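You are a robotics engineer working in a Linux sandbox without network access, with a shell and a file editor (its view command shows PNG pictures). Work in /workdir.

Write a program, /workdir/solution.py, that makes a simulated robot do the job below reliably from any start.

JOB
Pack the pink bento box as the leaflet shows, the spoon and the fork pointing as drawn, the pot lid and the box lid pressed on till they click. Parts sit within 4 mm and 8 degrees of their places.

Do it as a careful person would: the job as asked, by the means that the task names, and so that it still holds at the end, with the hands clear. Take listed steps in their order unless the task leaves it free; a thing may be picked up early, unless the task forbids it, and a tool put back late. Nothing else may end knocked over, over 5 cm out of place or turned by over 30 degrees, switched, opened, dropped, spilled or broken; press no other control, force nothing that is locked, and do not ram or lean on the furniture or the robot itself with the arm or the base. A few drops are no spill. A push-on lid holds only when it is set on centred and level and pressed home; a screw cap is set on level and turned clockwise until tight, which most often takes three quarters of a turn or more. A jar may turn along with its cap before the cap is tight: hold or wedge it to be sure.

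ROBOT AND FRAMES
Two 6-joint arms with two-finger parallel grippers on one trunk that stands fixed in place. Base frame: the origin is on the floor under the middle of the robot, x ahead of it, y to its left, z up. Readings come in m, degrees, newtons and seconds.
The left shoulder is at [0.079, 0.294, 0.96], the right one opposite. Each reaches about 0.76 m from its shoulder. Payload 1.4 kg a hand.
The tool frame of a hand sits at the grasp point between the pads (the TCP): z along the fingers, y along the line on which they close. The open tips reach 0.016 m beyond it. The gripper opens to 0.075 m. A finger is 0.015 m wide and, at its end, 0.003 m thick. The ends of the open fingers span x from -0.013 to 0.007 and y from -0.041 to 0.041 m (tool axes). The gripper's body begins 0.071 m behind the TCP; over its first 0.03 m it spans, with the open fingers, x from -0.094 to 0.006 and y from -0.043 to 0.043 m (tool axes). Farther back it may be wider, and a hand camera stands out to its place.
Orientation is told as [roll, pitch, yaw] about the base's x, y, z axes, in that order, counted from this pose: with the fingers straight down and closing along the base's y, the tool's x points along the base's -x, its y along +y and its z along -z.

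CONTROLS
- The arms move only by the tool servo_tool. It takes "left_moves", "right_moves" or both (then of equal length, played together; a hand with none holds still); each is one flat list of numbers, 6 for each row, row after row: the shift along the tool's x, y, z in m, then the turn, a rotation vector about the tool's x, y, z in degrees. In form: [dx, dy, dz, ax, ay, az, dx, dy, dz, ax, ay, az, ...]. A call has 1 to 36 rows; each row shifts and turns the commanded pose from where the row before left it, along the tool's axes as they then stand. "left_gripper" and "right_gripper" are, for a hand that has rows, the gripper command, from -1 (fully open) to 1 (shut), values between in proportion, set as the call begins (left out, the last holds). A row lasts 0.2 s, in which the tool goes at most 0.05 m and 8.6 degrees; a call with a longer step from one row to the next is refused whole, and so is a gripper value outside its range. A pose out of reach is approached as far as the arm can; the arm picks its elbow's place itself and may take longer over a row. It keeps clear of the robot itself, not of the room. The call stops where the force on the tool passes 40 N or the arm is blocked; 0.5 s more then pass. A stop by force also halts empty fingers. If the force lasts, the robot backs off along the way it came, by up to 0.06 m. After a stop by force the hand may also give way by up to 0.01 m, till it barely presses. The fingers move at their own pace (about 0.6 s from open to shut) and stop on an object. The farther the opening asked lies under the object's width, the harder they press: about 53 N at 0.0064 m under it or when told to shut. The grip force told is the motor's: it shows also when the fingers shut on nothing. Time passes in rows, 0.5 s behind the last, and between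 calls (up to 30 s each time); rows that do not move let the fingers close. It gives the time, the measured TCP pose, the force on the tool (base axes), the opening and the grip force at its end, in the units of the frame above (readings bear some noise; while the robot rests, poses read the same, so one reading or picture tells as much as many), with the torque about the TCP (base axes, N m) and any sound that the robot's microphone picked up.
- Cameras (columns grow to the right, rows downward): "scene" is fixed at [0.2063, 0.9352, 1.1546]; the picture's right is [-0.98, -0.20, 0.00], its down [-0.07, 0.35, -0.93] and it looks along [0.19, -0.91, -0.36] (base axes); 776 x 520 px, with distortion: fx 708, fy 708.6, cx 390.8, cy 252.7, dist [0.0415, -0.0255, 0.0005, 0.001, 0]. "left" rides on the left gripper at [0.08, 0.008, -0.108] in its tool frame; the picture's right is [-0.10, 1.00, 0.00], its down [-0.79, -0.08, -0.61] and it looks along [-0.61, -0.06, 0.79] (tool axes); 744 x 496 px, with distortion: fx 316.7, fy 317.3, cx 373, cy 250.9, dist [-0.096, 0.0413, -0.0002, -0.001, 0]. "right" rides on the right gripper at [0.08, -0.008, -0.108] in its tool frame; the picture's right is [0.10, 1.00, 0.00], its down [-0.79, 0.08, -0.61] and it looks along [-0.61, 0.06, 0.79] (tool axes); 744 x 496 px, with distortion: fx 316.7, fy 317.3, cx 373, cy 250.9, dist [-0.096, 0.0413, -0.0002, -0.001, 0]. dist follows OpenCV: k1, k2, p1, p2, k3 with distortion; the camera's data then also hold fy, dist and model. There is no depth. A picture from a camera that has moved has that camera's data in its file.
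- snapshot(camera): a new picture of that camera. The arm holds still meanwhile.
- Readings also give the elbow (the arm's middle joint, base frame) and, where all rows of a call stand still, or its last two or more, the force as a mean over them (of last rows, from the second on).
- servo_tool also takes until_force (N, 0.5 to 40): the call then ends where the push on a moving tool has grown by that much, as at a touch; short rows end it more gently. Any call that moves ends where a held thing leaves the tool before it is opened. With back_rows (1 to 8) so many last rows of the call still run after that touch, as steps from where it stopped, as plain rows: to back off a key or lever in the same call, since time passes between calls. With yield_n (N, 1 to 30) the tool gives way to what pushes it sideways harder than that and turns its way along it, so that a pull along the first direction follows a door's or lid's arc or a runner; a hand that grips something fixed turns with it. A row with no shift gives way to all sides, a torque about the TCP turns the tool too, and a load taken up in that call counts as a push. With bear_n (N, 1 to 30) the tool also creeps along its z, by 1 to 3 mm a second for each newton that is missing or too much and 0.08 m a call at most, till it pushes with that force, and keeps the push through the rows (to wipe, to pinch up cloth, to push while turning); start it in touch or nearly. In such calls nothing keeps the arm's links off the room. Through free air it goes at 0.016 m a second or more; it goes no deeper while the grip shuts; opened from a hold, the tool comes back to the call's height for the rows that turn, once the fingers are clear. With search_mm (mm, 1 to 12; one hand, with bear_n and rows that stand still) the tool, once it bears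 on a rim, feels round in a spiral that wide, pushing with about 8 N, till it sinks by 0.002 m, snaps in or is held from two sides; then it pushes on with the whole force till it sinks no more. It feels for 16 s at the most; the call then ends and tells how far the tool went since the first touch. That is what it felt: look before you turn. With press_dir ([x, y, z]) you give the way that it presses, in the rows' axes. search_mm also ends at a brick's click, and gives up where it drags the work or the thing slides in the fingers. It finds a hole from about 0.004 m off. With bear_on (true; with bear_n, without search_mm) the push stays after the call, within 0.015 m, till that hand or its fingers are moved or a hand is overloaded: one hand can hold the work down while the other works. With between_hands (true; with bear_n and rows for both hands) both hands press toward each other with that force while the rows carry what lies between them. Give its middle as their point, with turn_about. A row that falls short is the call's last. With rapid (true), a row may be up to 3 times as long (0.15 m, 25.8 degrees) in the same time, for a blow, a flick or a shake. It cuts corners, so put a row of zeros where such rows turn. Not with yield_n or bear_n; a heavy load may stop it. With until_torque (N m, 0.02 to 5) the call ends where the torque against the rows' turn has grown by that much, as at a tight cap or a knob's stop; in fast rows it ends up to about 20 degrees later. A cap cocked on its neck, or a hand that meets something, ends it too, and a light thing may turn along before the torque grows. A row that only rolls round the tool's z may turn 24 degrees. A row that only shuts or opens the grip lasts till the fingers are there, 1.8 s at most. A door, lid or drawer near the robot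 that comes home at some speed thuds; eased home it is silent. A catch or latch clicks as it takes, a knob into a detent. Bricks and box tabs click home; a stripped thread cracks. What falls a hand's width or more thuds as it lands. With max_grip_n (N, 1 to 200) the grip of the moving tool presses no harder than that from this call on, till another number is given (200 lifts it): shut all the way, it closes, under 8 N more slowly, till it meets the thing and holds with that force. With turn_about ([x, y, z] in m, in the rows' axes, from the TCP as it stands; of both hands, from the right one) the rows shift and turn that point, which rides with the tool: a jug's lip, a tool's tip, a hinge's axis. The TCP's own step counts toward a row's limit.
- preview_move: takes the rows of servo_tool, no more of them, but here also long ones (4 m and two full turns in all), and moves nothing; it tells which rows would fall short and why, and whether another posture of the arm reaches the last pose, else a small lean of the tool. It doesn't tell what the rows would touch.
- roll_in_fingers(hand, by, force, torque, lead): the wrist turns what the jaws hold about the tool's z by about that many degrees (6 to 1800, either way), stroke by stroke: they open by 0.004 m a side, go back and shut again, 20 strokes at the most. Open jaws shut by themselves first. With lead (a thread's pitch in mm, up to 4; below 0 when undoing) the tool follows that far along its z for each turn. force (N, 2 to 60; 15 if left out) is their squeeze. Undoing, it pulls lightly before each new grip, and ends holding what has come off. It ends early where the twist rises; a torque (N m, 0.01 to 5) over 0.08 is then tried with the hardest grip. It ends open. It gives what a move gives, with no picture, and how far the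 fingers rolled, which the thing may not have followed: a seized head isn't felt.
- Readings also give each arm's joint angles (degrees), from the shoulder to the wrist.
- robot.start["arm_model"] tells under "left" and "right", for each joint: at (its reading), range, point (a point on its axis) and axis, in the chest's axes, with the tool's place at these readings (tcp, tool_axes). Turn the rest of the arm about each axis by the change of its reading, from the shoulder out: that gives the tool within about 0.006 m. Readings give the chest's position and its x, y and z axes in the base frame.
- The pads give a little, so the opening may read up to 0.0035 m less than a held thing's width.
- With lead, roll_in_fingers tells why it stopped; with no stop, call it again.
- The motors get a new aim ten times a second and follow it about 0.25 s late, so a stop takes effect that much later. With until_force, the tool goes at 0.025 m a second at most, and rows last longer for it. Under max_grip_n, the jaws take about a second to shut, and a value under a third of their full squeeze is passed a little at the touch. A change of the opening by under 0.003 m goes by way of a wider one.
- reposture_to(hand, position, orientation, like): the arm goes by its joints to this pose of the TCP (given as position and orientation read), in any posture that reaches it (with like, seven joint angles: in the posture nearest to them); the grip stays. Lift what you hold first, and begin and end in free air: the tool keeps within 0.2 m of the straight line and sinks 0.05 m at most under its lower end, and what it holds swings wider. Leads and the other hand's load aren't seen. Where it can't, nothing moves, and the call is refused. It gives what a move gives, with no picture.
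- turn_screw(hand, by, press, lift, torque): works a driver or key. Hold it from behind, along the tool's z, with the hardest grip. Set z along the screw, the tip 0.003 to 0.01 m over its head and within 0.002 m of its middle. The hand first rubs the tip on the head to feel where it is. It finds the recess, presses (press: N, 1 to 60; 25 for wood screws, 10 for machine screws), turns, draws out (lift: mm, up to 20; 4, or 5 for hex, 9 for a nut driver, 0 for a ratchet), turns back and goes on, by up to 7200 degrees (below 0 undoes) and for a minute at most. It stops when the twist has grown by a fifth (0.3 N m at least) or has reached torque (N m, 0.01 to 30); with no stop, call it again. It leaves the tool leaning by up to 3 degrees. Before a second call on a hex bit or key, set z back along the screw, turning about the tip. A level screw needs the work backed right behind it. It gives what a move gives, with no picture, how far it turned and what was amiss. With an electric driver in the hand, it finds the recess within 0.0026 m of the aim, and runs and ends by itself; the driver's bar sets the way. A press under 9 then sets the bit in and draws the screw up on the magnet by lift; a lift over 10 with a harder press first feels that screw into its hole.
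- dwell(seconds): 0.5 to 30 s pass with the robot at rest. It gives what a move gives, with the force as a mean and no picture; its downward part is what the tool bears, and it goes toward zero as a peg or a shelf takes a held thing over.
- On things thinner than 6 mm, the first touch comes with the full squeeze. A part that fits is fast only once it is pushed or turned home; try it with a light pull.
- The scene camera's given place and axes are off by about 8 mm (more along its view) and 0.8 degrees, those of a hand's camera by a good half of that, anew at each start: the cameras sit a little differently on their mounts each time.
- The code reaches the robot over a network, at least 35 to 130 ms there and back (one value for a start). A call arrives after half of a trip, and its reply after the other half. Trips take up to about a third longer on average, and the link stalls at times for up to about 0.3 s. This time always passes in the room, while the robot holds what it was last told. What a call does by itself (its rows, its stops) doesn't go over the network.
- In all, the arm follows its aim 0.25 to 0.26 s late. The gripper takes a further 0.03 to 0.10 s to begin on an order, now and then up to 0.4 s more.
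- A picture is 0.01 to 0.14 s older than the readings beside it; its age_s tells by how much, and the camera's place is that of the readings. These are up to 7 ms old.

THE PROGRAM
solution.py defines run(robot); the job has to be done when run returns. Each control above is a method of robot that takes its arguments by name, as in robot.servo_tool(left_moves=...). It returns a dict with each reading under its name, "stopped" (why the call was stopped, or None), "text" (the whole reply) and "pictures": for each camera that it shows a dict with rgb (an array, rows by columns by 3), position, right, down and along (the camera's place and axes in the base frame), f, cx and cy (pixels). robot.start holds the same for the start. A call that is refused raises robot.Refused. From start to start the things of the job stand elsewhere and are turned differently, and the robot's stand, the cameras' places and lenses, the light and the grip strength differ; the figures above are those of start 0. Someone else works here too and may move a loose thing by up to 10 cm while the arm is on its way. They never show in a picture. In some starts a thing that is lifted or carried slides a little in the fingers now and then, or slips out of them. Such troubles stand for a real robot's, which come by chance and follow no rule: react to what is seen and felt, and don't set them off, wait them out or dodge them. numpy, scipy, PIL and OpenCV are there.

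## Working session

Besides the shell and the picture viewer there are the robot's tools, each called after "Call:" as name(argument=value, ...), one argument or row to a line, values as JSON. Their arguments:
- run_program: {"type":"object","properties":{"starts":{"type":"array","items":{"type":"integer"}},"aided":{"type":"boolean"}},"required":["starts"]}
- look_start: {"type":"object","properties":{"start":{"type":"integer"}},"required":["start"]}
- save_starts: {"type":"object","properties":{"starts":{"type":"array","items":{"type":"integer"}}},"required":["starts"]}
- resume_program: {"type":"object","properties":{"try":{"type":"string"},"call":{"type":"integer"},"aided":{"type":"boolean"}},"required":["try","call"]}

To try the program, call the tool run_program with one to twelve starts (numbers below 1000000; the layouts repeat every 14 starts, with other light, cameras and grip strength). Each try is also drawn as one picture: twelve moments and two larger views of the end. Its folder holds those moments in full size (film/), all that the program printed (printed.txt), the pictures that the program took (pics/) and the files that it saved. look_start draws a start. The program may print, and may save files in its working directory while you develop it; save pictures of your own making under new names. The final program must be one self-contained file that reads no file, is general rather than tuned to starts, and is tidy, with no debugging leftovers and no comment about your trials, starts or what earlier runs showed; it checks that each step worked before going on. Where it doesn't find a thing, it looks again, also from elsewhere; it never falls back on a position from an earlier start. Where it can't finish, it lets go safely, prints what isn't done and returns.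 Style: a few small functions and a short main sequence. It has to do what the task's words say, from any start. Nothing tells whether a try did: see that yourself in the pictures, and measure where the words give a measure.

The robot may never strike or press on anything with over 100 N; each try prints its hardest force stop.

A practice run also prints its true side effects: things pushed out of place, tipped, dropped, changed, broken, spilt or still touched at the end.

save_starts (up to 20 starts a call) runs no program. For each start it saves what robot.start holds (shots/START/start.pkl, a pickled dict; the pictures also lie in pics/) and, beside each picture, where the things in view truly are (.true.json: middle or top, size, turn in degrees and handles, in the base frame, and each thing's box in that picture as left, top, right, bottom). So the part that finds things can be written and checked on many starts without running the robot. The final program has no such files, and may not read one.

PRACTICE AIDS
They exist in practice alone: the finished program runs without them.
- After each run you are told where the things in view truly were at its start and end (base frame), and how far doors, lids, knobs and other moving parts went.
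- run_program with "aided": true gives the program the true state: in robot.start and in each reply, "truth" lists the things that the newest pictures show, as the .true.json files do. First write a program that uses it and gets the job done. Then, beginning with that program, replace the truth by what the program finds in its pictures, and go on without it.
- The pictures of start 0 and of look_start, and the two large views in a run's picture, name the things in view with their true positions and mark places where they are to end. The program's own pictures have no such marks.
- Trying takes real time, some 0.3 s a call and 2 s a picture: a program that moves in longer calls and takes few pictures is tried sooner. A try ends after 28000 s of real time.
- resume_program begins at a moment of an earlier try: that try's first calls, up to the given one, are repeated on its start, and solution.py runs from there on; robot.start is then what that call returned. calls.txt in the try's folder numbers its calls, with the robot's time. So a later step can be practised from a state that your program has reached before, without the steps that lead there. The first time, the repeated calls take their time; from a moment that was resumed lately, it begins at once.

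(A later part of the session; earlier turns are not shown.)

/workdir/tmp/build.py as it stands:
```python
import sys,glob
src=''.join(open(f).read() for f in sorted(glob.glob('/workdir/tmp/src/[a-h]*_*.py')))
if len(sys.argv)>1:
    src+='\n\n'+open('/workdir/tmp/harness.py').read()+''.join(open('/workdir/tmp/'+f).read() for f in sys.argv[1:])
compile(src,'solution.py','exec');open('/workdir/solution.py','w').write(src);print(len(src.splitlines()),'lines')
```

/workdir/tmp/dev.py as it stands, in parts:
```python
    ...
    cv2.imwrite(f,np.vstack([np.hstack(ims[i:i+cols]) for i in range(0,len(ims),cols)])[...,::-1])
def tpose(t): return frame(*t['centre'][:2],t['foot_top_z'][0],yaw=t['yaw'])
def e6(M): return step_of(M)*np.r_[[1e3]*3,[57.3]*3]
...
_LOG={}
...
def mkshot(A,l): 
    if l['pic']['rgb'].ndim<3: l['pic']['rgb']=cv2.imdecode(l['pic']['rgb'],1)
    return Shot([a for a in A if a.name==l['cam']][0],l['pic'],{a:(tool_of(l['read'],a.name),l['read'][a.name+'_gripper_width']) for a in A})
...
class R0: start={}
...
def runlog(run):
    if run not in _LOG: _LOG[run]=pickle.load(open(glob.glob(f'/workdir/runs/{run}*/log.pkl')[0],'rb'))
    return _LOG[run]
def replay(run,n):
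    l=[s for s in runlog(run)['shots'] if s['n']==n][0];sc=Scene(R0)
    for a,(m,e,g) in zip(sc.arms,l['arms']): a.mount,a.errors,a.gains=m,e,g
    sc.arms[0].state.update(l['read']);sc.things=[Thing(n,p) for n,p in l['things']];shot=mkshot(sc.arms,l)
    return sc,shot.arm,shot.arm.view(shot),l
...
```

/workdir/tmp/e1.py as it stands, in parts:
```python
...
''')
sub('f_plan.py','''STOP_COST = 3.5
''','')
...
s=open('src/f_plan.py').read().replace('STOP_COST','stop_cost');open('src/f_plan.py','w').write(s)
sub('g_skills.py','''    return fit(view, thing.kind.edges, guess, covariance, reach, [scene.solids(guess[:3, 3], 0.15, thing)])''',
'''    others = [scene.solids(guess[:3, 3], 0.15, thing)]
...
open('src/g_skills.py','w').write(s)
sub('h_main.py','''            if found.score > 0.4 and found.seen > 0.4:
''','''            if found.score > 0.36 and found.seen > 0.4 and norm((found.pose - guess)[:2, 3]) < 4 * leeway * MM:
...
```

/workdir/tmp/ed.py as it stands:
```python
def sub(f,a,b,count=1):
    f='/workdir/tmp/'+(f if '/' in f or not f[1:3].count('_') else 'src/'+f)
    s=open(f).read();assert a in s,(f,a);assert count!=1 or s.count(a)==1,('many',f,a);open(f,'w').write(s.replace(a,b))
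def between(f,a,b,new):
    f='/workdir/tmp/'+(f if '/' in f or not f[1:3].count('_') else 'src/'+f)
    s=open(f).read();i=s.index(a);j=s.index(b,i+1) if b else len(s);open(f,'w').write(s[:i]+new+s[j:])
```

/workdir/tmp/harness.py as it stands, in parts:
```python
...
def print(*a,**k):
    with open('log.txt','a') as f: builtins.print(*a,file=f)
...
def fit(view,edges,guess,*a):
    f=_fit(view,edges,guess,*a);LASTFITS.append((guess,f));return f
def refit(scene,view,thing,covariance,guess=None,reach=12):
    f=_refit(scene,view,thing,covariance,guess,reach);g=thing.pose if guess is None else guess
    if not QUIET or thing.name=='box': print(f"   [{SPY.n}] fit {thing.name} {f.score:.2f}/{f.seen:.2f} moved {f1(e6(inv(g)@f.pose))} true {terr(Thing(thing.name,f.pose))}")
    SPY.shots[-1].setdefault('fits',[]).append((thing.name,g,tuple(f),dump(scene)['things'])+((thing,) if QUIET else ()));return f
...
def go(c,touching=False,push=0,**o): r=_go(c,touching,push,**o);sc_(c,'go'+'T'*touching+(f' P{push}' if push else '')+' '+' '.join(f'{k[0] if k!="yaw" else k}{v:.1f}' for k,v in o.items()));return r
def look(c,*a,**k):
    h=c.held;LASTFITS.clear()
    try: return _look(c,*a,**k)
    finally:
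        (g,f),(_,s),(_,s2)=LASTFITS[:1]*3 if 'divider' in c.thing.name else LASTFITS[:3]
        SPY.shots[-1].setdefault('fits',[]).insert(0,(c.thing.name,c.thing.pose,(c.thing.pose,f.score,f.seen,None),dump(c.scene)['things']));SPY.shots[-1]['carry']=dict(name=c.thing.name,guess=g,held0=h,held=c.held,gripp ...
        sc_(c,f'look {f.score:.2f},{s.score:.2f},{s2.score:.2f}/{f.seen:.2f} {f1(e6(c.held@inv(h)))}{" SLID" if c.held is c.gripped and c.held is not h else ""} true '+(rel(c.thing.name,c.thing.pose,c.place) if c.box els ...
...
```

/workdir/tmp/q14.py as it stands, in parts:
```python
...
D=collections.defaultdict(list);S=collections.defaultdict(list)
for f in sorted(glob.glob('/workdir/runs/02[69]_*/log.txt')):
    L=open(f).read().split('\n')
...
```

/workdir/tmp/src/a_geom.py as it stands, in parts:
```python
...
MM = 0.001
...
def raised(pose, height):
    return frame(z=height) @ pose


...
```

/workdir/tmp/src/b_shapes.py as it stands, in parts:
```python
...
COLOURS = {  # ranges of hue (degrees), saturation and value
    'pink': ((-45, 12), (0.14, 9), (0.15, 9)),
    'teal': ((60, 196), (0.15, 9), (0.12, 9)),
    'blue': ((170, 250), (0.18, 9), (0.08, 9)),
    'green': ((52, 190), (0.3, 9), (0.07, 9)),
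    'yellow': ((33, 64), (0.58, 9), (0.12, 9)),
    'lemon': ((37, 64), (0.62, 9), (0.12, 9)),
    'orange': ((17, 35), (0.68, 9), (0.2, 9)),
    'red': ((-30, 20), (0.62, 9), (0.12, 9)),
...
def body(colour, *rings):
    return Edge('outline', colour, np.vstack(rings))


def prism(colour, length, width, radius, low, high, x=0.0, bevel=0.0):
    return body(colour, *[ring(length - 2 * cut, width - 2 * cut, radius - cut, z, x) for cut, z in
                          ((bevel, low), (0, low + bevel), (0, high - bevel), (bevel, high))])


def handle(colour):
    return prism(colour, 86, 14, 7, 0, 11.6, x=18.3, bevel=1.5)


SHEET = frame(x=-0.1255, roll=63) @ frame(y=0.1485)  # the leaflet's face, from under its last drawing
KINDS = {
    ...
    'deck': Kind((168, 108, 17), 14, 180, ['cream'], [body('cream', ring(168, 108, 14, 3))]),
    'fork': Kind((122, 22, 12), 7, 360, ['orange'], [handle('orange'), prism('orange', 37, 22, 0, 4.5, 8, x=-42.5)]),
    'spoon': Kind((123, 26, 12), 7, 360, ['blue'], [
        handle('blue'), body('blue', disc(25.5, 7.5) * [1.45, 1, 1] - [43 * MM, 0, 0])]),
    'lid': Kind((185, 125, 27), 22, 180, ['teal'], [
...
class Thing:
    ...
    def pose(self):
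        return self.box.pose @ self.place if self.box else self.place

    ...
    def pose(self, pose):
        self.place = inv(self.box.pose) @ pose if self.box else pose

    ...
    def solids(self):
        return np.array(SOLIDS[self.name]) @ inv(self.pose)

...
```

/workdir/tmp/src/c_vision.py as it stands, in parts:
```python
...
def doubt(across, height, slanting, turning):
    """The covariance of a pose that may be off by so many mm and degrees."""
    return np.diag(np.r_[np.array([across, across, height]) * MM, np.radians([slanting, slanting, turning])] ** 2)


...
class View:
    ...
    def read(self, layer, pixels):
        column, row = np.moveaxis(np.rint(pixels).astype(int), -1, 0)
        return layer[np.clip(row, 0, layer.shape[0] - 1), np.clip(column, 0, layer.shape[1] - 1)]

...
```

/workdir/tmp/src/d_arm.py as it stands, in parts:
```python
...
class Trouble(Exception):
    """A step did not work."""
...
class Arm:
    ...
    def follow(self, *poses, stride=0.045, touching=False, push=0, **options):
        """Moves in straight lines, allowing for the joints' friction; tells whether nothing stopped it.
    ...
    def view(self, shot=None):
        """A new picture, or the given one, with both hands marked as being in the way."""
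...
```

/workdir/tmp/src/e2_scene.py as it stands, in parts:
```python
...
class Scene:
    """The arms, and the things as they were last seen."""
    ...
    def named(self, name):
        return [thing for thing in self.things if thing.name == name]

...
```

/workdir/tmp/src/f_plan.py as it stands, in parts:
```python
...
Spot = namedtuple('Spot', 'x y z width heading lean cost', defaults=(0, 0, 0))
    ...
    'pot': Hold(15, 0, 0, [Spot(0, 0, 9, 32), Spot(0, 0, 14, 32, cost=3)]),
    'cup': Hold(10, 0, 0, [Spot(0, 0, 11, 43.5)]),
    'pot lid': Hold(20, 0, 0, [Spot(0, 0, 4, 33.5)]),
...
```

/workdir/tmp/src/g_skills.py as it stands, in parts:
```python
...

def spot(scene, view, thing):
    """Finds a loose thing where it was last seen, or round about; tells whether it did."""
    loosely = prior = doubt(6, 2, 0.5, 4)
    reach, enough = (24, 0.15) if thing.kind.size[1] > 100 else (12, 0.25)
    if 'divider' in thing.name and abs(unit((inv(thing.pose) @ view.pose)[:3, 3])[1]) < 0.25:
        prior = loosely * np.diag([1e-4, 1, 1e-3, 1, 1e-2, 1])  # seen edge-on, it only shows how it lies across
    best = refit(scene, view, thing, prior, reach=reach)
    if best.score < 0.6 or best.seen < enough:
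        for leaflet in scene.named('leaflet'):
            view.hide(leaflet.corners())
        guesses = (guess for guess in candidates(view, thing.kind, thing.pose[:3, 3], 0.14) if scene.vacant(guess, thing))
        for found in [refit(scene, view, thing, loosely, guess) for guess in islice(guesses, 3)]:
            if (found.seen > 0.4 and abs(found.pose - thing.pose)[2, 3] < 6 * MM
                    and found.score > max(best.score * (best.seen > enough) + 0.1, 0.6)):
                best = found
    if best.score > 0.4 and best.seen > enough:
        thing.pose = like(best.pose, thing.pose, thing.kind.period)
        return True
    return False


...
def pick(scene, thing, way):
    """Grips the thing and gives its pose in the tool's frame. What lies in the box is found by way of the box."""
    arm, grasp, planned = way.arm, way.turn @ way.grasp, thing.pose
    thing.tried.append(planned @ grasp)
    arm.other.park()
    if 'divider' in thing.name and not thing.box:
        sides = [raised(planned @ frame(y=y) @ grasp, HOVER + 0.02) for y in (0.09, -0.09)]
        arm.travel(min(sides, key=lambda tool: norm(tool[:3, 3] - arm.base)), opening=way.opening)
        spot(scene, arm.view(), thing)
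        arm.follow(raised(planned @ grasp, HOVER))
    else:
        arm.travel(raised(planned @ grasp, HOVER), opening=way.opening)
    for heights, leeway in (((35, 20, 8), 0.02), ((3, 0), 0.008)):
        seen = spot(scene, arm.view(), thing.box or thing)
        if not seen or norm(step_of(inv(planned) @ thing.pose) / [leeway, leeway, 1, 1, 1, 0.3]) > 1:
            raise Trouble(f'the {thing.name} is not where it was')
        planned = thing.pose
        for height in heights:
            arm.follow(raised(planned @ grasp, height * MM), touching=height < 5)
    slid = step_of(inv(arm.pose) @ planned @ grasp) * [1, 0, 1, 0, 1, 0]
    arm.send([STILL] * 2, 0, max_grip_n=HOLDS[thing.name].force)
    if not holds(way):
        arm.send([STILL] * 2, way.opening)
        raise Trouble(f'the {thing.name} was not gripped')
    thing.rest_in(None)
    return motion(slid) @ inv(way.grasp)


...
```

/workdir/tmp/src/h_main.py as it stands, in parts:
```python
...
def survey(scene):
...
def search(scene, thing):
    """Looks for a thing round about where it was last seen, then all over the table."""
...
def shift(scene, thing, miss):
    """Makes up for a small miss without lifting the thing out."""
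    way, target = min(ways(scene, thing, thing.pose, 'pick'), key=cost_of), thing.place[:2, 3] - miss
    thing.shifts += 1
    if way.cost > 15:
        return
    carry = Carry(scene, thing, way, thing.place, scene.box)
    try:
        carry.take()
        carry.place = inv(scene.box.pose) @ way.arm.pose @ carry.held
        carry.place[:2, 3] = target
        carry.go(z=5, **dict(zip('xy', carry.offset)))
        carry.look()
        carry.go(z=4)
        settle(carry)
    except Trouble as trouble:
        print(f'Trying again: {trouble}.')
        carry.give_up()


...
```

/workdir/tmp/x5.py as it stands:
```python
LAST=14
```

```bash
cd /workdir/tmp; export OMP_NUM_THREADS=1 OPENBLAS_NUM_THREADS=1; cat > q15.py <<'E'
from dev import *
COLOURS['orange']=((17,33.5),(0.8,9),(0.2,9))
V=[]
for d in sorted(glob.glob('/workdir/runs/02[69]_*')):
    run=d.split('/')[-1];k=0
    for l in runlog(run)['shots']:
        T=[t for t in l['truth'] or [] if 'fork' in t['name']]
        fs=[x for x in l.get('fits',[]) if x[0]=='fork']
        if not T or not fs or l.get('carry') or 'packed' in l or k>3: continue
        sc,a,v,l=replay(run,l['n']);th=sc.named('fork')[0];k+=1
        f=refit(sc,v,th,doubt(6,2,.5,4),fs[0][1])
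        if f.score<.5: continue
        g=f.pose.copy();ray=g[:3,3]-v.pose[:3,3];z=T[0]['foot_top_z'][0];g[:3,3]+=ray*(z-g[2,3])/ray[2]
        V.append((v,g,[sc.solids(g[:3,3],.15,th)],z,run[-2:],l['n']))
    _LOG.clear() if '_LOG' in globals() else 0
print(len(V),T[0] if T else '')
def model(p):
    a,b,w,h,c,d,W,lo,hi=p
    return [prism('orange',b-a,w,w/2,0,h,x=(a+b)/2,bevel=1.5),prism('orange',d-c,W,0,lo,hi,x=(c+d)/2)]
def ev(p,sd=1.0,verb=False):
    E=model(p);F=[fit(v,E,g,doubt(3,sd,.5,2),6,o) for v,g,o,z,*_ in V];dz=np.array([f.pose[2,3]-x[3] for f,x in zip(F,V)])*1e3
    if verb: print('dz',np.percentile(dz,[5,25,50,75,95]).round(1),'score',np.percentile([f.score for f in F],[5,50,95]))
    return np.mean([f.score for f in F])-0.01*np.mean(dz)**2
p=np.array([-24.7,61.3,14,11.6,-61,-24,22,4.5,8]);best=ev(p,1,True);print(best)
for st in (1.5,1,.5):
    for i in range(9):
        for s in (st,-st):
            moved=False
            while True:
                q=p.copy();q[i]+=s*(.5 if i in(2,6) else 1);e=ev(q)
                if e>best+.001: best,p,moved=e,q,True
                else: break
            if moved: break
    print(st,p,best,flush=True)
ev(p,2,True)
E
time python q15.py
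```

```text
31 {'name': 'orange baby fork', 'centre': [0.44, -0.029, 0.795], 'size': [0.122, 0.022, 0.012], 'yaw': -177.0, 'tilt': 0, 'foot_top_z': [0.789, 0.8]}
dz [-3.2 -2.5 -2.2 -1.1 -0.2] score [0.55 0.67 0.75]
0.6327159174978967
1.5 [-23.2   59.8   13.25  11.6  -59.5  -27.    20.5    3.     8.  ] 0.6877944786260227
1 [-23.2   59.8   13.25  12.6  -59.5  -27.    20.5    3.     8.  ] 0.6891270459330616
0.5 [-23.2   59.8   13.25  12.6  -59.5  -27.    20.5    3.     8.  ] 0.6891270459330616
dz [-1.9 -0.6  0.1  1.   2.6] score [0.58 0.69 0.77]
real	1m8.247s
user	1m6.351s
sys	0m1.551s
```

```bash
cd /workdir/tmp; export OMP_NUM_THREADS=1 OPENBLAS_NUM_THREADS=1; python - <<'E'
s=open('q15.py').read();s=s[:s.index("p=np.array([-24.7")]
s+='''
for p in ([-24.7,61.3,14,11.6,-61,-24,22,4.5,8],[-24.7,61.3,14,11.6,-59.5,-27,20.5,3,8],[-24.7,61.3,14,11.6,-60,-26,21,3,8],[-24,60.6,13.5,11.8,-60,-26.5,21,3,8],[-23.7,60.3,13.4,12,-59.5,-27,20.6,3,8]):
    print(p,ev(np.array(p),2,True))
'''
exec(s)
E
```

```text
31 {'name': 'orange baby fork', 'centre': [0.44, -0.029, 0.795], 'size': [0.122, 0.022, 0.012], 'yaw': -177.0, 'tilt': 0, 'foot_top_z': [0.789, 0.8]}
dz [-4.8 -3.5 -3.2 -2.  -0.3] score [0.57 0.69 0.75]
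[-24.7, 61.3, 14, 11.6, -61, -24, 22, 4.5, 8] 0.601831851045958
dz [-3.2 -2.6 -2.  -0.9  0.5] score [0.58 0.7  0.77]
[-24.7, 61.3, 14, 11.6, -59.5, -27, 20.5, 3, 8] 0.6529293963270447
dz [-3.6 -2.8 -2.4 -1.6 -0.1] score [0.58 0.69 0.76]
[-24.7, 61.3, 14, 11.6, -60, -26, 21, 3, 8] 0.6434063804763943
dz [-2.6 -1.4 -0.7 -0.1  1.3] score [0.58 0.69 0.76]
[-24, 60.6, 13.5, 11.8, -60, -26.5, 21, 3, 8] 0.6830112467242835
dz [-2.1 -0.8 -0.1  0.5  2.1] score [0.58 0.69 0.78]
[-23.7, 60.3, 13.4, 12, -59.5, -27, 20.6, 3, 8] 0.693636739913832
```

```bash
cd /workdir/tmp; export OMP_NUM_THREADS=1 OPENBLAS_NUM_THREADS=1; cat > e30.py <<'E'
from ed import *
sub('b_shapes.py',"'orange': ((17, 35), (0.68, 9), (0.2, 9))","'orange': ((17, 33.5), (0.8, 9), (0.2, 9))")
sub('b_shapes.py',"""def handle(colour):
    return prism(colour, 86, 14, 7, 0, 11.6, x=18.3, bevel=1.5)


""","")
sub('b_shapes.py',"""['orange'], [handle('orange'), prism('orange', 37, 22, 0, 4.5, 8, x=-42.5)]),""","""['orange'], [
        prism('orange', 84.6, 13.5, 6.7, 0, 11.8, x=18.3, bevel=1.5), prism('orange', 33.5, 21, 0, 3, 8, x=-43.3)]),""")
sub('b_shapes.py',"""        handle('blue'), body('blue', disc""","""        prism('blue', 86, 14, 7, 0, 11.6, x=18.3, bevel=1.5), body('blue', disc""")
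sub('g_skills.py','def spot(scene, view, thing):','def spot(scene, view, thing, sure=0.4):')
sub('g_skills.py','    if best.score > 0.4 and best.seen > enough:\n        thing.pose = like','    if best.score > sure and best.seen > enough:\n        thing.pose = like')
sub('g_skills.py',"""    for heights, leeway in (((35, 20, 8), 0.02), ((3, 0), 0.008)):
        seen = spot(scene, arm.view(), thing.box or thing)
""","""    for heights, leeway, sure in (((35, 20, 8), 0.02, 0.4), ((3, 0), 0.008, 0.27)):
        seen = spot(scene, arm.view(), thing.box or thing, sure)
""")
sub('g_skills.py',"""            arm.follow(raised(planned @ grasp, height * MM), touching=height < 5)
""","""            tool = raised(planned @ grasp, height * MM)
            if not arm.follow(tool, touching=height < 5) or (arm.pose - tool)[2, 3] > 6 * MM:
                raise Trouble(f'the hand has met something over the {thing.name}')
""")
E
python e30.py; cat q10.py; cat > q16.py <<'E'
import re,glob,numpy as np,collections
D=collections.defaultdict(list)
for f in sorted(glob.glob('/workdir/runs/02[69]_*/log.txt')):
    L=open(f).read().split('\n')
    for i,l in enumerate(L):
        if '] gripped' in l:
            m=re.search(r'slid \[(.*?)\]',l);v=[float(x) for x in m[1].split()]
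            if abs(v[2])>3: print(f[-18:-8],l.strip(),L[i-1][:40])
E
python q16.py
```

```text
from dev import *
import re
for d in sorted(sum([glob.glob(f'/workdir/runs/{r}_*') for r in sys.argv[1:]],[])):
    if d.endswith('47'): continue
    run=d.split('/')[-1];L=open(d+'/log.txt').read().split('\n');last=None
    for i,l in enumerate(L):
        if 'INSPECT' in l: last=l
        if l.startswith('  SHIFT'):
            name=l[8:].split(' [')[0];miss=l[l.index('['):]
            j=next(k for k in range(i,len(L)) if 'INSPECT' in L[k])
            A,B=[x.split('INSPECT ')[1][2:].split('; ') for x in (last,L[j])]
            k=[k for k,a in enumerate(A) if a.startswith(name) and (miss in a or name=='cup')]
            if not k: continue
            k=k[0];body=L[i:j];g=[x for x in body if 'gripped' in x];lk=[x for x in body if ' look ' in x];br=[x for x in body if 'before release' in x]
            n=int(re.search(r'\[(\d+)\]',g[0]).group(1)) if g else 0
            st=[c for c in runlog(run)['calls'] if c[0]==n];h=st and ('left' if 'left_moves' in st[0][2] else 'right')
            f=lambda a:a.split(' ',len(name.split())+1)[-1].replace(' 0.0]',']')
            print(run[-2:],n,name,h and h[0],h and angles_of(tool_of(st[0][3],h)).round().astype(int),f(A[k]),'->',f(B[k]) if k<len(B) else '?','slid',g and g[0].split('slid [')[1].split()[0:3:2],'look',lk and lk[0].split('look ')[1][:4],lk and lk[0].split('[')[2].split()[0:3:2],'rel',br and br[0].split('true ')[1].split(' yaw')[0])
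26_start43 [306] gripped w 32.7 slid [1.7 0.0 6.6 0.0 -0.8 0.0]    [303] fit box 0.56/0.47 moved [-5.4 -
26_start46 [561] gripped w 42.9 slid [4.6 0.0 4.1 0.0 0.6 0.0]    [558] fit box 0.71/0.80 moved [0.3 0.
26_start47 [141] gripped w 3.5 slid [4.8 0.0 5.1 0.0 0.1 0.0]    [138] fit short divider 0.82/0.80 mov
26_start47 [312] gripped w 33.1 slid [3.0 0.0 3.9 0.0 0.2 0.0]    [309] fit roll 0.58/0.39 moved [0.3 -
29_start50 [430] gripped w 34.1 slid [-0.8 -0.0 4.3 -0.0 -0.1 0.0]    [427] fit box 0.93/0.47 moved [-1.0 0
29_start50 [571] gripped w 13.3 slid [-1.2 0.0 5.3 0.0 -0.5 0.0]    [569] !! stopped in row 2 (right hand
29_start51 [222] gripped w 33.2 slid [5.1 0.0 -16.2 0.0 2.0 -0.0]    [221] !! stopped in row 2 (right hand
29_start51 [389] gripped w 33.1 slid [2.4 0.0 3.8 -0.0 0.3 -0.0]    [386] fit box 0.91/0.40 moved [0.1 -2
29_start53 [79] gripped w 2.6 slid [3.8 0.0 3.1 0.0 0.3 0.0]    [76] fit box 0.83/0.48 moved [-0.5 1.
29_start53 [108] gripped w 2.3 slid [-2.4 0.0 -3.3 0.0 -0.2 0.0]    [105] fit long divider 0.71/0.94 move
29_start55 [105] gripped w 2.0 slid [-3.7 0.0 -4.7 -0.0 -0.5 -0.0]    [102] fit long divider 0.64/1.00 move
29_start61 [540] gripped w 42.1 slid [4.5 0.0 3.6 0.0 0.6 0.0]    [537] fit box 0.84/0.71 moved [0.3 -0
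```

```bash
cd /workdir/tmp; export OMP_NUM_THREADS=1 OPENBLAS_NUM_THREADS=1; sed -i "s/if 'gripped' in x\]/if '] gripped' in x]/" q10.py; python q10.py 026 029 | cut -c1-200
```

```text
42 284 roll r [-10  31  -5] [1.2 -3.3]=[1.2 -3.2] -> [1.3 0.8]=[2.3 0.7] slid ['-0.2', '0.5'] look 0.45 ['-0.9', '-0.9'] rel [1.3 -0.2 5.6]
43 306 roll l [38 43 -2] [-1.0 -3.7]=[-0.6 -2.6] -> [-2.3 -1.5]=[-2.1 -1.7] slid ['1.7', '6.6'] look 0.34 ['0.0', '-0.0'] rel [-2.1 -1.7 4.2]
43 421 roll l [ 7 36  5] [-2.9 -1.7]=[-1.1 -1.7] -> [1.9 -1.9]=[3.9 -1.6] slid ['0.7', '0.3'] look 0.29 ['0.0', '-0.0'] rel [3.9 -1.6 2.1]
44 473 fork r [ 1 14  1] [3.0 1.9]=[4.0 1.8 0.5] -> [0.9 0.3]=[1.0 -0.1 0.5] slid ['-0.1', '-0.8'] look 0.73 ['-1.3', '1.2'] rel []
46 389 roll l [-2 17 -9] [3.0 0.1]=[2.8 0.7] -> [3.5 1.2]=[3.9 1.6] slid ['-0.6', '0.9'] look 0.33 ['0.0', '-0.0'] rel [2.9 1.7 4.6]
46 0 roll [] [] [3.5 1.2]=[3.9 1.6] -> [3.8 0.5]=[3.8 0.6] slid [] look [] [] rel []
46 423 roll l [ 8  2 -8] [3.8 0.5]=[3.8 0.6] -> [2.0 -1.3]=[1.7 -1.3] slid ['-0.1', '0.6'] look 0.46 ['-2.3', '-0.1'] rel [1.7 -1.3 1.6]
46 540 cup r [102  26   2] [1.0 0.1]=[1.3 -0.1] -> [3.9 -1.1]=[3.2 -1.2] slid ['1.3', '-0.4'] look 0.45 ['-0.6', '-0.2'] rel [0.7 0.2 3.3]
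46 561 cup l [-92  21  -4] [3.9 -1.1]=[3.2 -1.2] -> [0.2 -0.4]=[0.3 -0.0] slid ['4.6', '4.1'] look 0.00 ['0.0', '-0.0'] rel [1.7 1.4 6.3]
46 581 cup l [-83   5  -3] [0.2 -0.4]=[0.3 -0.0] -> [0.7 -0.3]=[1.3 -0.1] slid ['-0.2', '-0.4'] look 0.61 ['-0.7', '-0.4'] rel [1.2 1.8 3.5]
46 604 cup r [102  26   2] [0.7 -0.3]=[1.3 -0.1] -> -=[-0.7 1.5] slid ['1.3', '1.0'] look 0.55 ['0.5', '0.9'] rel [1.0 0.8 1.7]
50 352 roll r [ 9 22  8] [2.7 -1.4]=[1.9 -1.2] -> [-5.5 -2.9]=[-5.1 -2.1] slid ['2.1', '1.9'] look 0.13 ['0.0', '-0.0'] rel [-5.1 -2.1 4.5]
50 379 roll r [29 32 10] [-5.5 -2.9]=[-5.1 -2.1] -> [-0.8 2.6]=[-0.6 3.4] slid ['-0.6', '1.4'] look 0.22 ['0.0', '0.0'] rel [-0.6 3.4 2.0]
50 430 roll r [8 7 9] [-1.0 3.4]=[-0.6 3.4] -> [1.5 -0.7]=[2.4 -0.6] slid ['-0.8', '4.3'] look 0.09 ['-2.7', '-4.5'] rel [2.4 0.4 6.3]
51 222 roll r [-10  23 -10] [3.0 -0.8]=[3.4 -1.4] -> [-3.0 1.6]=[-1.6 1.8] slid ['5.1', '-16.2'] look 0.18 ['0.0', '0.0'] rel [-2.1 1.2 3.8]
51 245 roll r [-21  27 -11] [-3.0 1.6]=[-1.6 1.8] -> [0.2 0.8]=[-0.1 1.5] slid ['0.9', '1.1'] look 0.12 ['0.0', '-0.0'] rel [1.4 1.9 3.4]
51 368 roll r [ 7 31  7] [-3.1 -0.6]=[-2.3 -0.1] -> [-0.8 -0.8]=[-0.2 -1.0] slid ['0.8', '-0.3'] look 0.39 ['0.0', '0.0'] rel [-0.2 -1.0 5.0]
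51 389 roll r [ 7 16  7] [3.2 -0.8]=[2.8 -0.7] -> [3.6 0.3]=[4.8 0.4] slid ['2.4', '3.8'] look 0.39 ['0.0', '-0.0'] rel [2.8 -0.7 2.3]
51 0 roll [] [] [3.6 0.3]=[4.8 0.4] -> [3.6 0.7]=[3.3 1.7] slid [] look [] [] rel []
51 424 roll r [-3  6  7] [3.6 0.7]=[3.3 1.7] -> [4.5 2.7]=[5.2 2.8] slid ['1.8', '0.8'] look 0.53 ['-2.8', '1.6'] rel [4.3 1.8 4.0]
51 445 roll r [17  6  8] [4.5 2.7]=[5.2 2.8] -> [1.5 2.5]=[2.3 2.7] slid ['1.1', '1.8'] look 0.41 ['-3.5', '-0.5'] rel [1.3 2.6 3.8]
52 292 roll l [-16  34 -12] [-1.2 2.9]=[-1.6 2.9] -> [-0.4 -0.8]=[-0.2 -1.3] slid ['0.4', '0.9'] look 0.46 ['0.4', '-0.5'] rel [0.8 -1.3 0.6]
52 530 fork l [ 4 18 -2] [3.6 0.5]=[3.5 -0.1 0.5] -> [-0.2 -0.6]=[0.5 -0.0 0.5] slid ['0.6', '0.2'] look 0.73 ['-2.0', '-0.4'] rel []
53 354 cup r [100  23   1] [2.2 0.7]=[2.7 1.3] -> [3.6 1.1]=[4.7 1.3] slid ['1.3', '-1.2'] look 0.36 ['0.0', '-0.0'] rel [1.7 -0.7 3.3]
53 374 roll r [10 29  6] [2.0 2.3]=[3.4 1.4] -> [0.5 0.8]=[1.4 0.4] slid ['0.9', '-0.5'] look 0.50 ['-0.4', '-0.4'] rel [1.4 0.4 3.1]
53 395 cup l [-88  12  -2] [3.5 0.9]=[4.7 1.3] -> [-1.0 0.5]=[-0.8 0.6] slid ['2.1', '2.8'] look 0.26 ['0.0', '0.0'] rel [-1.8 1.6 7.0]
55 235 roll l [-12  18 -10] [4.2 -2.3]=[4.0 -2.7] -> [0.3 -0.8]=[0.9 -1.8] slid ['2.0', '1.2'] look 0.44 ['-3.7', '-0.9'] rel [-0.1 -0.8 4.7]
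55 519 fork l [ 0  7 -2] [-0.5 -4.0]=[1.0 -1.0 -2.5] -> [-3.0 0.4]=[-2.0 1.0 0.5] slid ['-0.0', '-1.1'] look 0.65 ['0.5', '-5.5'] rel []
55 545 fork l [-2 23 -2] [-3.0 0.4]=[-2.0 1.0 0.5] -> [-1.5 -0.7]=[-1.0 -1.0 0.5] slid ['2.7', '0.9'] look 0.73 ['-1.3', '0.9'] rel []
61 238 roll r [12 23  9] [-3.5 0.1]=[-2.6 -0.6] -> [-0.6 0.8]=[0.4 1.4] slid ['-0.2', '1.2'] look 0.37 ['0.0', '0.0'] rel [0.4 1.4 4.1]
61 261 roll r [-8 22 -6] [-3.0 0.4]=[-1.6 1.6] -> [0.7 1.7]=[0.9 2.2] slid ['-0.2', '0.9'] look 0.30 ['0.0', '-0.0'] rel [-0.1 2.2 1.2]
61 345 roll r [-8 37 -7] [1.2 2.8]=[1.9 2.0] -> [0.1 -1.5]=[0.9 -1.0] slid ['2.7', '1.3'] look 0.10 ['0.0', '-0.0'] rel [1.9 -1.0 3.2]
61 519 cup r [103  27  -3] [0.3 1.0]=[0.2 0.5] -> [3.4 3.0]=[3.3 2.5] slid ['1.8', '1.4'] look 0.50 ['-2.6', '0.6'] rel [0.9 1.3 4.0]
61 540 cup l [-90  16   1] [3.4 3.0]=[3.3 2.5] -> [2.3 -0.1]=[2.7 -0.3] slid ['4.5', '3.6'] look 0.16 ['-7.2', '-0.1'] rel [1.9 0.0 6.6]
61 617 fork r [ 5 22  2] [-2.1 -2.5]=[-1.6 0.0 -1.5] -> [0.1]=[-0.6 -0.0 0.5] slid ['0.3', '1.8'] look 0.60 ['0.1', '-4.6'] rel []
```

```bash
cd /workdir/tmp; export OMP_NUM_THREADS=1 OPENBLAS_NUM_THREADS=1; cat > e31.py <<'E'
from ed import *
sub('h_main.py',"""        carry.look()
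        carry.go(z=4)
""","""        if thing.kind.period:  # cutlery may have lain on a peg, and so sit otherwise in the hand
            carry.look()
        carry.go(z=4)
""")
sub('f_plan.py',"[Spot(0, 0, 11, 43.5)])","[Spot(0, 0, 11, 43.5)], let_go=11)")
E
python e31.py; cat t2.py | head -30; python t2.py 0 3 5 9 2>&1 | grep -i -E "cup|fork|layout" | cut -c1-200; python build.py x5.py; cat rep.py
```

```text
from dev import *
PL=[('long divider',frame(z=.003,yaw=90)),('short divider',frame(.0433,0,.003))]+[('roll',frame(x*MM,y*MM,.004)) for x in(-22.4,-63.4) for y in(27.4,-27.4)]+[('pot',frame(.0433,.0283,.004)),('cup',frame(.0433,-.0283,.004)),('pot lid',frame(.0433,.0283,.018)),('tomato',frame(.0433,-.0283,.020)),('deck',frame(z=.039)),('fork',frame(0,-.03,.042)),('spoon',frame(0,.03,.042)),('lid',frame(z=.05))]
def d(sc,th,pose,w):
    if w.turn is None: return 'none'
    tool=pose@w.turn@w.grasp;hand=apply(tool,hand_points(w.opening,w.width))
    return f"{w.cost:4.1f} {angles_of(tool).round().astype(int)} w{w.width*1e3:.0f}+{(w.opening-w.width)*1e3:.0f} x{w.grasp[0,3]*1e3:.0f} tw{yaw_of(w.turn) if th.kind.period else 0:.0f} sl{w.arm.posture(tool).slack:.0f} b{w.arm.posture(tool).bend:.0f} rm{gap(sc.solids(pose[:3,3],.2,th),hand).min()*1e3:.0f}"
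for s in map(int,sys.argv[1:]):
    sc=truth_scene(s);t0=T0=time.time();box=sc.box
    P=free_pose(sc,box,[180,165,195],STATION,[t for t in sc.things if t.name in LOOSE]);print('layout',s,'box to',P[:2,3],round(yaw_of(P)),round(time.time()-t0))
    done=[]
    for name,pl in [('box',None)]+PL:
        th=[t for t in sc.named(name) if t not in done][0];goal=P if pl is None else box.pose@pl
        for k in range(3):
            t0=time.time();m,stop=plan(sc,th,goal,'place' if pl is not None else 'stop');g=goal if stop is None else stop
            if m.cost>4.5 or name=='roll' and s==8 or stop is not None or k: print(f"  {name} {m.pick.arm.name[0]} | {d(sc,th,th.pose,m.pick)} | {d(sc,th,g,m.place)} | {'' if stop is None else (stop[:2,3],round(yaw_of(stop)))} {time.time()-t0:.0f}s",flush=True)
            th.pose=g
            if stop is None: break
        done.append(th)
    print('  total',round(time.time()-T0))
layout 0 box to [ 0.43 -0.05] 180 0
layout 3 box to [ 0.42 -0.05] 180 0
  cup r |  1.6 [65 35  0] w44+22 x-7 tw0 sl16 b32 rm7 |  4.1 [100  35   0] w44+11 x-7 tw0 sl36 b94 rm1 |  2s
  fork r |  6.0 [21 35  0] w14+14 x7 tw0 sl14 b30 rm1 |  2.9 [ 0 35  0] w14+6 x7 tw0 sl25 b93 rm2 |  6s
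layout 5 box to [ 0.45 -0.05] 180 0
  cup l |  1.7 [-5 45  0] w44+22 x-8 tw0 sl26 b42 rm10 |  1.2 [-100   45    0] w44+11 x-8 tw0 sl40 b100 rm12 | (array([0.37, 0.03]), 0) 3s
  cup r |  0.4 [110  25   0] w44+22 x-5 tw0 sl25 b75 rm6 |  1.7 [100  25   0] w44+11 x-5 tw0 sl34 b80 rm3 |  3s
layout 9 box to [ 0.42 -0.05] 180 0
1625 lines
import sys,glob,re,itertools
for r in sys.argv[1:]:
  for d in sorted(glob.glob(f'/workdir/runs/{r}*')):
    out=[];last=''
    for l in open(d+'/log.txt',errors='ignore'):
        l=l.strip()
        if 'stops so far' in l and 'stopped' not in l: continue
        if l.startswith('=='): last=l
        if l.startswith('STOCK'): out.append(l.replace(' leaflet ?','').replace('STOCK ','S'))
        elif l.startswith('END'): out.append(re.sub(r' yaw -?0.0| tilt 0|END | 0.0(?=\])','',l).replace(' divider',''))
        elif l.startswith('SHIFT'): out.append('>'+l[6:].split(' [')[0])
        elif l.startswith('Trying'): out.append('!'+l[18:-1].replace('is not where it was','lost').replace('was not gripped','nogrip'))
        elif 'SLID' in l: out.append('SLID'+l.split(']')[0][1:])
        elif l.endswith('STOP'): out.append('stop')
        elif re.search(r'!! [^h]',l): out.append(l[:70])
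        elif re.search(r'Trouble:|Error|^Stopped',l): out.append(l.replace('<run_path>.','')[:90])
        elif l.startswith('ALL'): out.append('ALL '+' '.join(f'{(float(a)**2+float(b)**2)**.5:.1f}' for a,b in re.findall(r'\[(\S+) (\S+) ',l)[2:]))
    s=';'.join(out)+';'
    s=re.sub(r'((?:[^;]+;){1,2})\1+',lambda m:f'{len(m.group(0))//len(m.group(1))}x({m.group(1)[:-1]});',s)
    print('#',d.split('/')[-1],s,last[3:])
```

```bash
cd /workdir/tmp; sed -i 's/let_go=11)/let_go=9)/' src/f_plan.py; python build.py x5.py
```

```text
1625 lines
```

Call:
run_program(
  starts=[56,57,58,60,62,63,64,65,66,67,68,69],
  aided=true,
)

```text
start 56: the simulator could not run this start; take another

start 57: the program ran to its end; ended at 1080 s after 590 calls; force stops 0; side effects: none; picture: runs/030_start57/film.png
truly, at the start (base frame, m): pink bento box middle [0.521, 0.071, 0.774], turned 38.0 degrees; long white divider middle [0.69, 0.356, 0.763], turned 66.0 degrees; short teal divider middle [0.586, 0.267, 0.767], turned -90.0 degrees; rice roll middle [0.545, 0.242, 0.763], turned -152.0 degrees; rice roll middle [0.3, 0.285, 0.759], turned 69.0 degrees; rice roll middle [0.346, 0.04, 0.759], turned 157.0 degrees; rice roll middle [0.543, 0.309, 0.763], turned -65.0 degrees; yellow fluted cup middle [0.466, 0.558, 0.756], turned 155.0 degrees; cherry tomato middle [0.446, 0.331, 0.761], turned 104.0 degrees; white sauce pot middle [0.3, 0.354, 0.755], turned 171.0 degrees; cream cutlery deck middle [0.404, -0.16, 0.757], turned -88.0 degrees; blue baby spoon middle [0.409, -0.286, 0.755], turned -177.0 degrees; orange baby fork middle [0.555, -0.279, 0.755], turned -177.0 degrees; green pot lid middle [0.38, 0.558, 0.753], turned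 -22.0 degrees; teal bento lid middle [0.55, -0.153, 0.762], turned -88.0 degrees; yellow tray middle [0.478, -0.185, 0.751], turned -88.0 degrees
truly, at the end (base frame, m): pink bento box middle [0.407, 0.046, 0.774], turned 180.0 degrees; long white divider middle [0.406, 0.047, 0.767], turned -90.0 degrees; short teal divider middle [0.363, 0.047, 0.767], turned 180.0 degrees; rice roll middle [0.428, 0.074, 0.763], turned -69.0 degrees; rice roll middle [0.471, 0.017, 0.763], turned -13.0 degrees; rice roll middle [0.427, 0.02, 0.763], turned -95.0 degrees; rice roll middle [0.471, 0.073, 0.763], turned -55.0 degrees; yellow fluted cup middle [0.364, 0.076, 0.76], turned -62.0 degrees; cherry tomato middle [0.365, 0.073, 0.764], turned -6.0 degrees; white sauce pot middle [0.363, 0.017, 0.759], turned 169.0 degrees; cream cutlery deck middle [0.407, 0.047, 0.793], turned 180.0 degrees; blue baby spoon middle [0.405, 0.018, 0.795], turned 180.0 degrees; orange baby fork middle [0.409, 0.078, 0.795], turned 180.0 degrees; green pot lid middle [0.363, 0.017, 0.772], turned -102.0 degrees; teal bento lid middle [0.407, 0.046, 0.809], turned 180.0 degrees; blue tray middle [0.471, 0.335, 0.752], turned -90.0 degrees

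start 58: the simulator could not run this start; take another

start 60: the simulator could not run this start; take another

start 62: the simulator could not run this start; take another

start 63: the simulator could not run this start; take another

start 64: the simulator could not run this start; take another

start 65: the simulator could not run this start; take another

start 66: the simulator could not run this start; take another

start 67: the program ran to its end; ended at 1070 s after 557 calls; force stops 0; side effects: none; picture: runs/030_start67/film.png
truly, at the start (base frame, m): pink bento box middle [0.427, -0.011, 0.774], turned -91.0 degrees; long white divider middle [0.61, 0.256, 0.763], turned -132.0 degrees; short teal divider middle [0.536, 0.167, 0.767], turned -90.0 degrees; rice roll middle [0.249, 0.238, 0.759], turned -2.0 degrees; rice roll middle [0.275, 0.058, 0.759], turned 51.0 degrees; rice roll middle [0.46, 0.339, 0.763], turned -98.0 degrees; rice roll middle [0.504, 0.424, 0.759], turned 96.0 degrees; yellow fluted cup middle [0.282, -0.048, 0.756], turned -89.0 degrees; cherry tomato middle [0.467, 0.244, 0.761], turned -159.0 degrees; white sauce pot middle [0.488, 0.191, 0.759], turned -8.0 degrees; cream cutlery deck middle [0.364, -0.247, 0.757], turned -90.0 degrees; blue baby spoon middle [0.364, -0.373, 0.755], turned -180.0 degrees; orange baby fork middle [0.51, -0.373, 0.755], turned -180.0 degrees; green pot lid middle [0.301, 0.204, 0.757], turned -170.0 degrees; teal bento lid middle [0.51, -0.247, 0.762], turned -90.0 degrees; blue tray middle [0.421, 0.235, 0.752], turned -90.0 degrees
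truly, at the end (base frame, m): pink bento box middle [0.393, -0.001, 0.774], turned -178.0 degrees; long white divider middle [0.393, -0.001, 0.767], turned 92.0 degrees; short teal divider middle [0.35, -0.002, 0.767], turned 1.0 degrees; rice roll middle [0.413, 0.027, 0.763], turned 109.0 degrees; rice roll middle [0.415, -0.026, 0.763], turned 105.0 degrees; rice roll middle [0.456, -0.029, 0.763], turned 173.0 degrees; rice roll middle [0.455, 0.03, 0.763], turned 108.0 degrees; yellow fluted cup middle [0.346, 0.029, 0.76], turned -41.0 degrees; cherry tomato middle [0.347, 0.025, 0.764], turned 130.0 degrees; white sauce pot middle [0.348, -0.031, 0.759], turned -117.0 degrees; cream cutlery deck middle [0.393, 0.0, 0.793], turned -178.0 degrees; blue baby spoon middle [0.393, -0.029, 0.795], turned -178.0 degrees; orange baby fork middle [0.394, 0.031, 0.795], turned -178.0 degrees; green pot lid middle [0.348, -0.031, 0.772], turned 61.0 degrees; teal bento lid middle [0.393, -0.001, 0.809], turned -178.0 degrees; blue tray middle [0.421, 0.235, 0.752], turned -90.0 degrees

start 68: the simulator could not run this start; take another

start 69: the simulator could not run this start; take another
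```

```bash
cd /workdir; ls -d runs/03*; ls -la runs/030_start56 runs/030_start57 2>&1 | head -30; df -h /workdir /tmp | cat; du -sh runs; free -m; cd tmp; python rep.py 030
```

```text
runs/030_start56
runs/030_start57
runs/030_start58
runs/030_start60
runs/030_start62
runs/030_start63
runs/030_start64
runs/030_start65
runs/030_start66
runs/030_start67
runs/030_start68
runs/030_start69
runs/030_start56:
total 96
drwxr-xr-x  4 agent agent  4096 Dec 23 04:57 .
drwxr-xr-x 82 agent agent  4096 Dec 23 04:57 ..
drwxr-xr-x  2 agent agent  4096 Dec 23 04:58 .link
drwxr-xr-x  2 agent agent  4096 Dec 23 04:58 pics
-rw-r--r--  1 agent agent     0 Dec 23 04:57 printed.txt
-rw-r--r--  1 agent agent 79749 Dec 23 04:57 solution.py

runs/030_start57:
total 57792
drwxr-xr-x  4 agent agent     4096 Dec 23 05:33 .
drwxr-xr-x 82 agent agent     4096 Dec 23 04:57 ..
-rw-r--r--  1 agent agent    13209 Jan  1  1970 calls.txt
-rw-r--r--  1 agent agent     7802 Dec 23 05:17 cp_126.pkl
-rw-r--r--  1 agent agent     7962 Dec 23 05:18 cp_175.pkl
-rw-r--r--  1 agent agent     7964 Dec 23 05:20 cp_224.pkl
-rw-r--r--  1 agent agent     7968 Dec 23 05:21 cp_258.pkl
-rw-r--r--  1 agent agent     7970 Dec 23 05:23 cp_290.pkl
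-rw-r--r--  1 agent agent     7802 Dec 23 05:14 cp_32.pkl
-rw-r--r--  1 agent agent     7972 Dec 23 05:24 cp_321.pkl
-rw-r--r--  1 agent agent     7973 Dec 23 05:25 cp_381.pkl
-rw-r--r--  1 agent agent     7972 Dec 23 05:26 cp_415.pkl
-rw-r--r--  1 agent agent     7991 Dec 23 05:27 cp_447.pkl
-rw-r--r--  1 agent agent     7992 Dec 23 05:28 cp_475.pkl
-rw-r--r--  1 agent agent     7996 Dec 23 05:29 cp_504.pkl
-rw-r--r--  1 agent agent     8002 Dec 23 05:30 cp_531.pkl
-rw-r--r--  1 agent agent     8001 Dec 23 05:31 cp_558.pkl
-rw-r--r--  1 agent agent     8008 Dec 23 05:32 cp_588.pkl
-rw-r--r--  1 agent agent     7807 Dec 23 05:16 cp_88.pkl
Filesystem      Size  Used Avail Use% Mounted on
/dev/vda        252G  7.1G   75G   9% /
/dev/vda        252G  7.1G   75G   9% /
5.4G	runs
               total        used        free      shared  buff/cache   available
Mem:            3984         360        3433          13         421        3624
Swap:              0           0           0Traceback (most recent call last):
  File "/workdir/tmp/rep.py", line 5, in <module>
    for l in open(d+'/log.txt',errors='ignore'):
             ~~~~^^^^^^^^^^^^^^^^^^^^^^^^^^^^^^
FileNotFoundError: [Errno 2] No such file or directory: '/workdir/runs/030_start56/log.txt'
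```

```bash
cd /workdir/runs; for d in 030_*; do echo $d $(stat -c %y $d | cut -c12-19) $(ls $d | wc -l) $(ls $d/pics | wc -l); done; ls -la 030_start56/pics | head; cd ../tmp; python rep.py 030_start57 030_start67; ps aux --sort=-%mem | head -5 | cut -c1-160
```

```text
030_start56 04:57:08 3 34
030_start57 05:33:04 24 242
030_start58 04:57:08 3 34
030_start60 04:56:29 3 34
030_start62 04:57:06 3 34
030_start63 04:56:32 3 34
030_start64 04:57:49 3 34
030_start65 04:57:46 3 34
030_start66 05:13:45 5 34
030_start67 05:32:26 24 252
030_start68 04:56:32 3 34
030_start69 04:57:50 3 34
total 8100
drwxr-xr-x 2 agent agent   4096 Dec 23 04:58 .
drwxr-xr-x 4 agent agent   4096 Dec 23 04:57 ..
-rw-r--r-- 1 agent agent    277 Jan  1  1970 000_left.json
-rw-r--r-- 1 agent agent 439453 Jan  1  1970 000_left.png
-rw-r--r-- 1 agent agent    276 Jan  1  1970 000_right.json
-rw-r--r-- 1 agent agent 485502 Jan  1  1970 000_right.png
-rw-r--r-- 1 agent agent    277 Jan  1  1970 000_scene.json
-rw-r--r-- 1 agent agent 520745 Jan  1  1970 000_scene.png
-rw-r--r-- 1 agent agent    275 Jan  1  1970 004_left.json
# 030_start57 S18;long [0.0 1.0] yaw -1.0;!hand has met something over the short divider;short [-0.3 0.0];>roll;roll [1.9 -1.8];!roll lost;roll [1.9 -1.0];roll [-0.1 0.5];roll [0.9 0.3];stop;pot [-0.8 1.4];cup [0.2 1.1];pot lid [0.2 1.5 1.0];tomato [-0.8 2.0];ALL 2.6 2.1 0.5 0.9 1.5 0.9 1.5 2.2;deck [-1.0 1.0];fork [-1.5 -0.0 0.5] yaw 1.0;spoon [1.5 -1.0 0.5] yaw 1.0;lid [0.0 0.0 1.0]; step 14  call 588 t=1074 cpu=241
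# 030_start67 S18 leaflet 161/0;long [0.0 0.0];short [-0.3 0.2] yaw -1.0;!roll lost;roll [1.9 -1.0];roll [1.9 0.8];roll [1.9 2.7];roll [0.9 -2.5];pot [1.2 0.9];cup [0.2 1.5];pot lid [1.2 0.9 1.0];>cup;!cup lost;tomato [1.3 2.5];ALL 2.0 0.9 2.7 1.5 1.5 2.7 1.5 2.8;deck [-1.0 1.0] yaw -1.0;fork [-3.1 -0.9 0.5];spoon [1.0 -2.0 0.5];lid [0.0 0.0 1.0]; step 14  call 555 t=1064 cpu=230
USER       PID %CPU %MEM    VSZ   RSS TTY      STAT START   TIME COMMAND
root         1  0.5  0.3  66928 14284 ?        S<Ll Dec22   3:41 /process_api --firecracker-init --addr 0.0.0.0:2024 --max-ws-buffer-size 32768 --block-local-co
agent    10890  0.0  0.1   7112  4236 ?        R    05:33   0:00 ps aux --sort=-%mem
agent      446  0.0  0.0   6144  3632 ?        Ss   Dec22   0:01 bash /dev/fd/3
```

```bash
cd /workdir/runs; grep -h "== surveyed" 02[69]_*/log.txt 030*/log.txt | tr '\n' ';'; echo; rm -rf 030_start{56,58,60,62,63,64,65,66,68,69}; cd ../tmp; head -30 src/a_geom.py; cat > q17.py <<'E'
from dev import *
import cProfile,pstats,resource
run=sys.argv[1]
L=runlog(run)['shots'][:14];sc=Scene(R0);sc.arms[0].state.update(L[0]['read'])
shots=[mkshot(sc.arms,l) for l in L];_LOG.clear()
print('rss0',resource.getrusage(0).ru_maxrss//1024)
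sc.tour=lambda p:shots
pr=cProfile.Profile();t=time.time();pr.enable();survey(sc);pr.disable();print(time.time()-t,'rss',resource.getrusage(0).ru_maxrss//1024)
pstats.Stats(pr).sort_stats('cumtime').print_stats(28)
E
export OMP_NUM_THREADS=1 OPENBLAS_NUM_THREADS=1; python q17.py 030_start57 | cut -c1-150
```

```text
== surveyed call 32 t=48 cpu=86;== surveyed call 31 t=50 cpu=88;== surveyed call 32 t=51 cpu=86;== surveyed call 31 t=50 cpu=85;== surveyed call 33 t=50 cpu=89;== surveyed call 31 t=47 cpu=85;== surveyed call 31 t=49 cpu=86;== surveyed call 31 t=51 cpu=97;== surveyed call 58 t=131 cpu=100;== surveyed call 31 t=49 cpu=94;== surveyed call 31 t=47 cpu=96;== surveyed call 31 t=52 cpu=94;== surveyed call 31 t=50 cpu=97;== surveyed call 31 t=50 cpu=96;== surveyed call 32 t=51 cpu=94;== surveyed call 31 t=48 cpu=93;== surveyed call 32 t=50 cpu=132;== surveyed call 31 t=48 cpu=125;== surveyed call 58 t=116 cpu=130;
"""Packs the bento box as the leaflet shows.

Poses are 4x4 matrices and lengths are metres. A thing's frame lies in the middle of its
underside. Things are found by fitting their outlines to pictures of the hand cameras.
"""
from collections import namedtuple
from contextlib import suppress
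from functools import cache, reduce
from itertools import islice, product

import cv2
import numpy as np
from numpy.linalg import inv, norm
from scipy.optimize import least_squares
from scipy.spatial import ConvexHull
from scipy.spatial.transform import Rotation

MM = 0.001
TABLE = 0.745
WORK_AREA = (0.17, 0.95, 0.7)  # nearest and farthest x, widest y
UP = np.array([0.0, 0.0, 1.0])
DOWNWARD = np.diag([-1.0, 1.0, -1.0, 1.0])


# ---------------------------------------------------------------- geometry

def frame(x=0.0, y=0.0, z=0.0, roll=0.0, pitch=0.0, yaw=0.0):
    pose = np.eye(4)
    pose[:3, :3] = Rotation.from_euler('xyz', [roll, pitch, yaw], degrees=True).as_matrix()
    pose[:3, 3] = x, y, zTraceback (most recent call last):
  File "/workdir/tmp/q17.py", line 5, in <module>
    shots=[mkshot(sc.arms,l) for l in L];_LOG.clear()
                                         ^^^^
NameError: name '_LOG' is not defined
```

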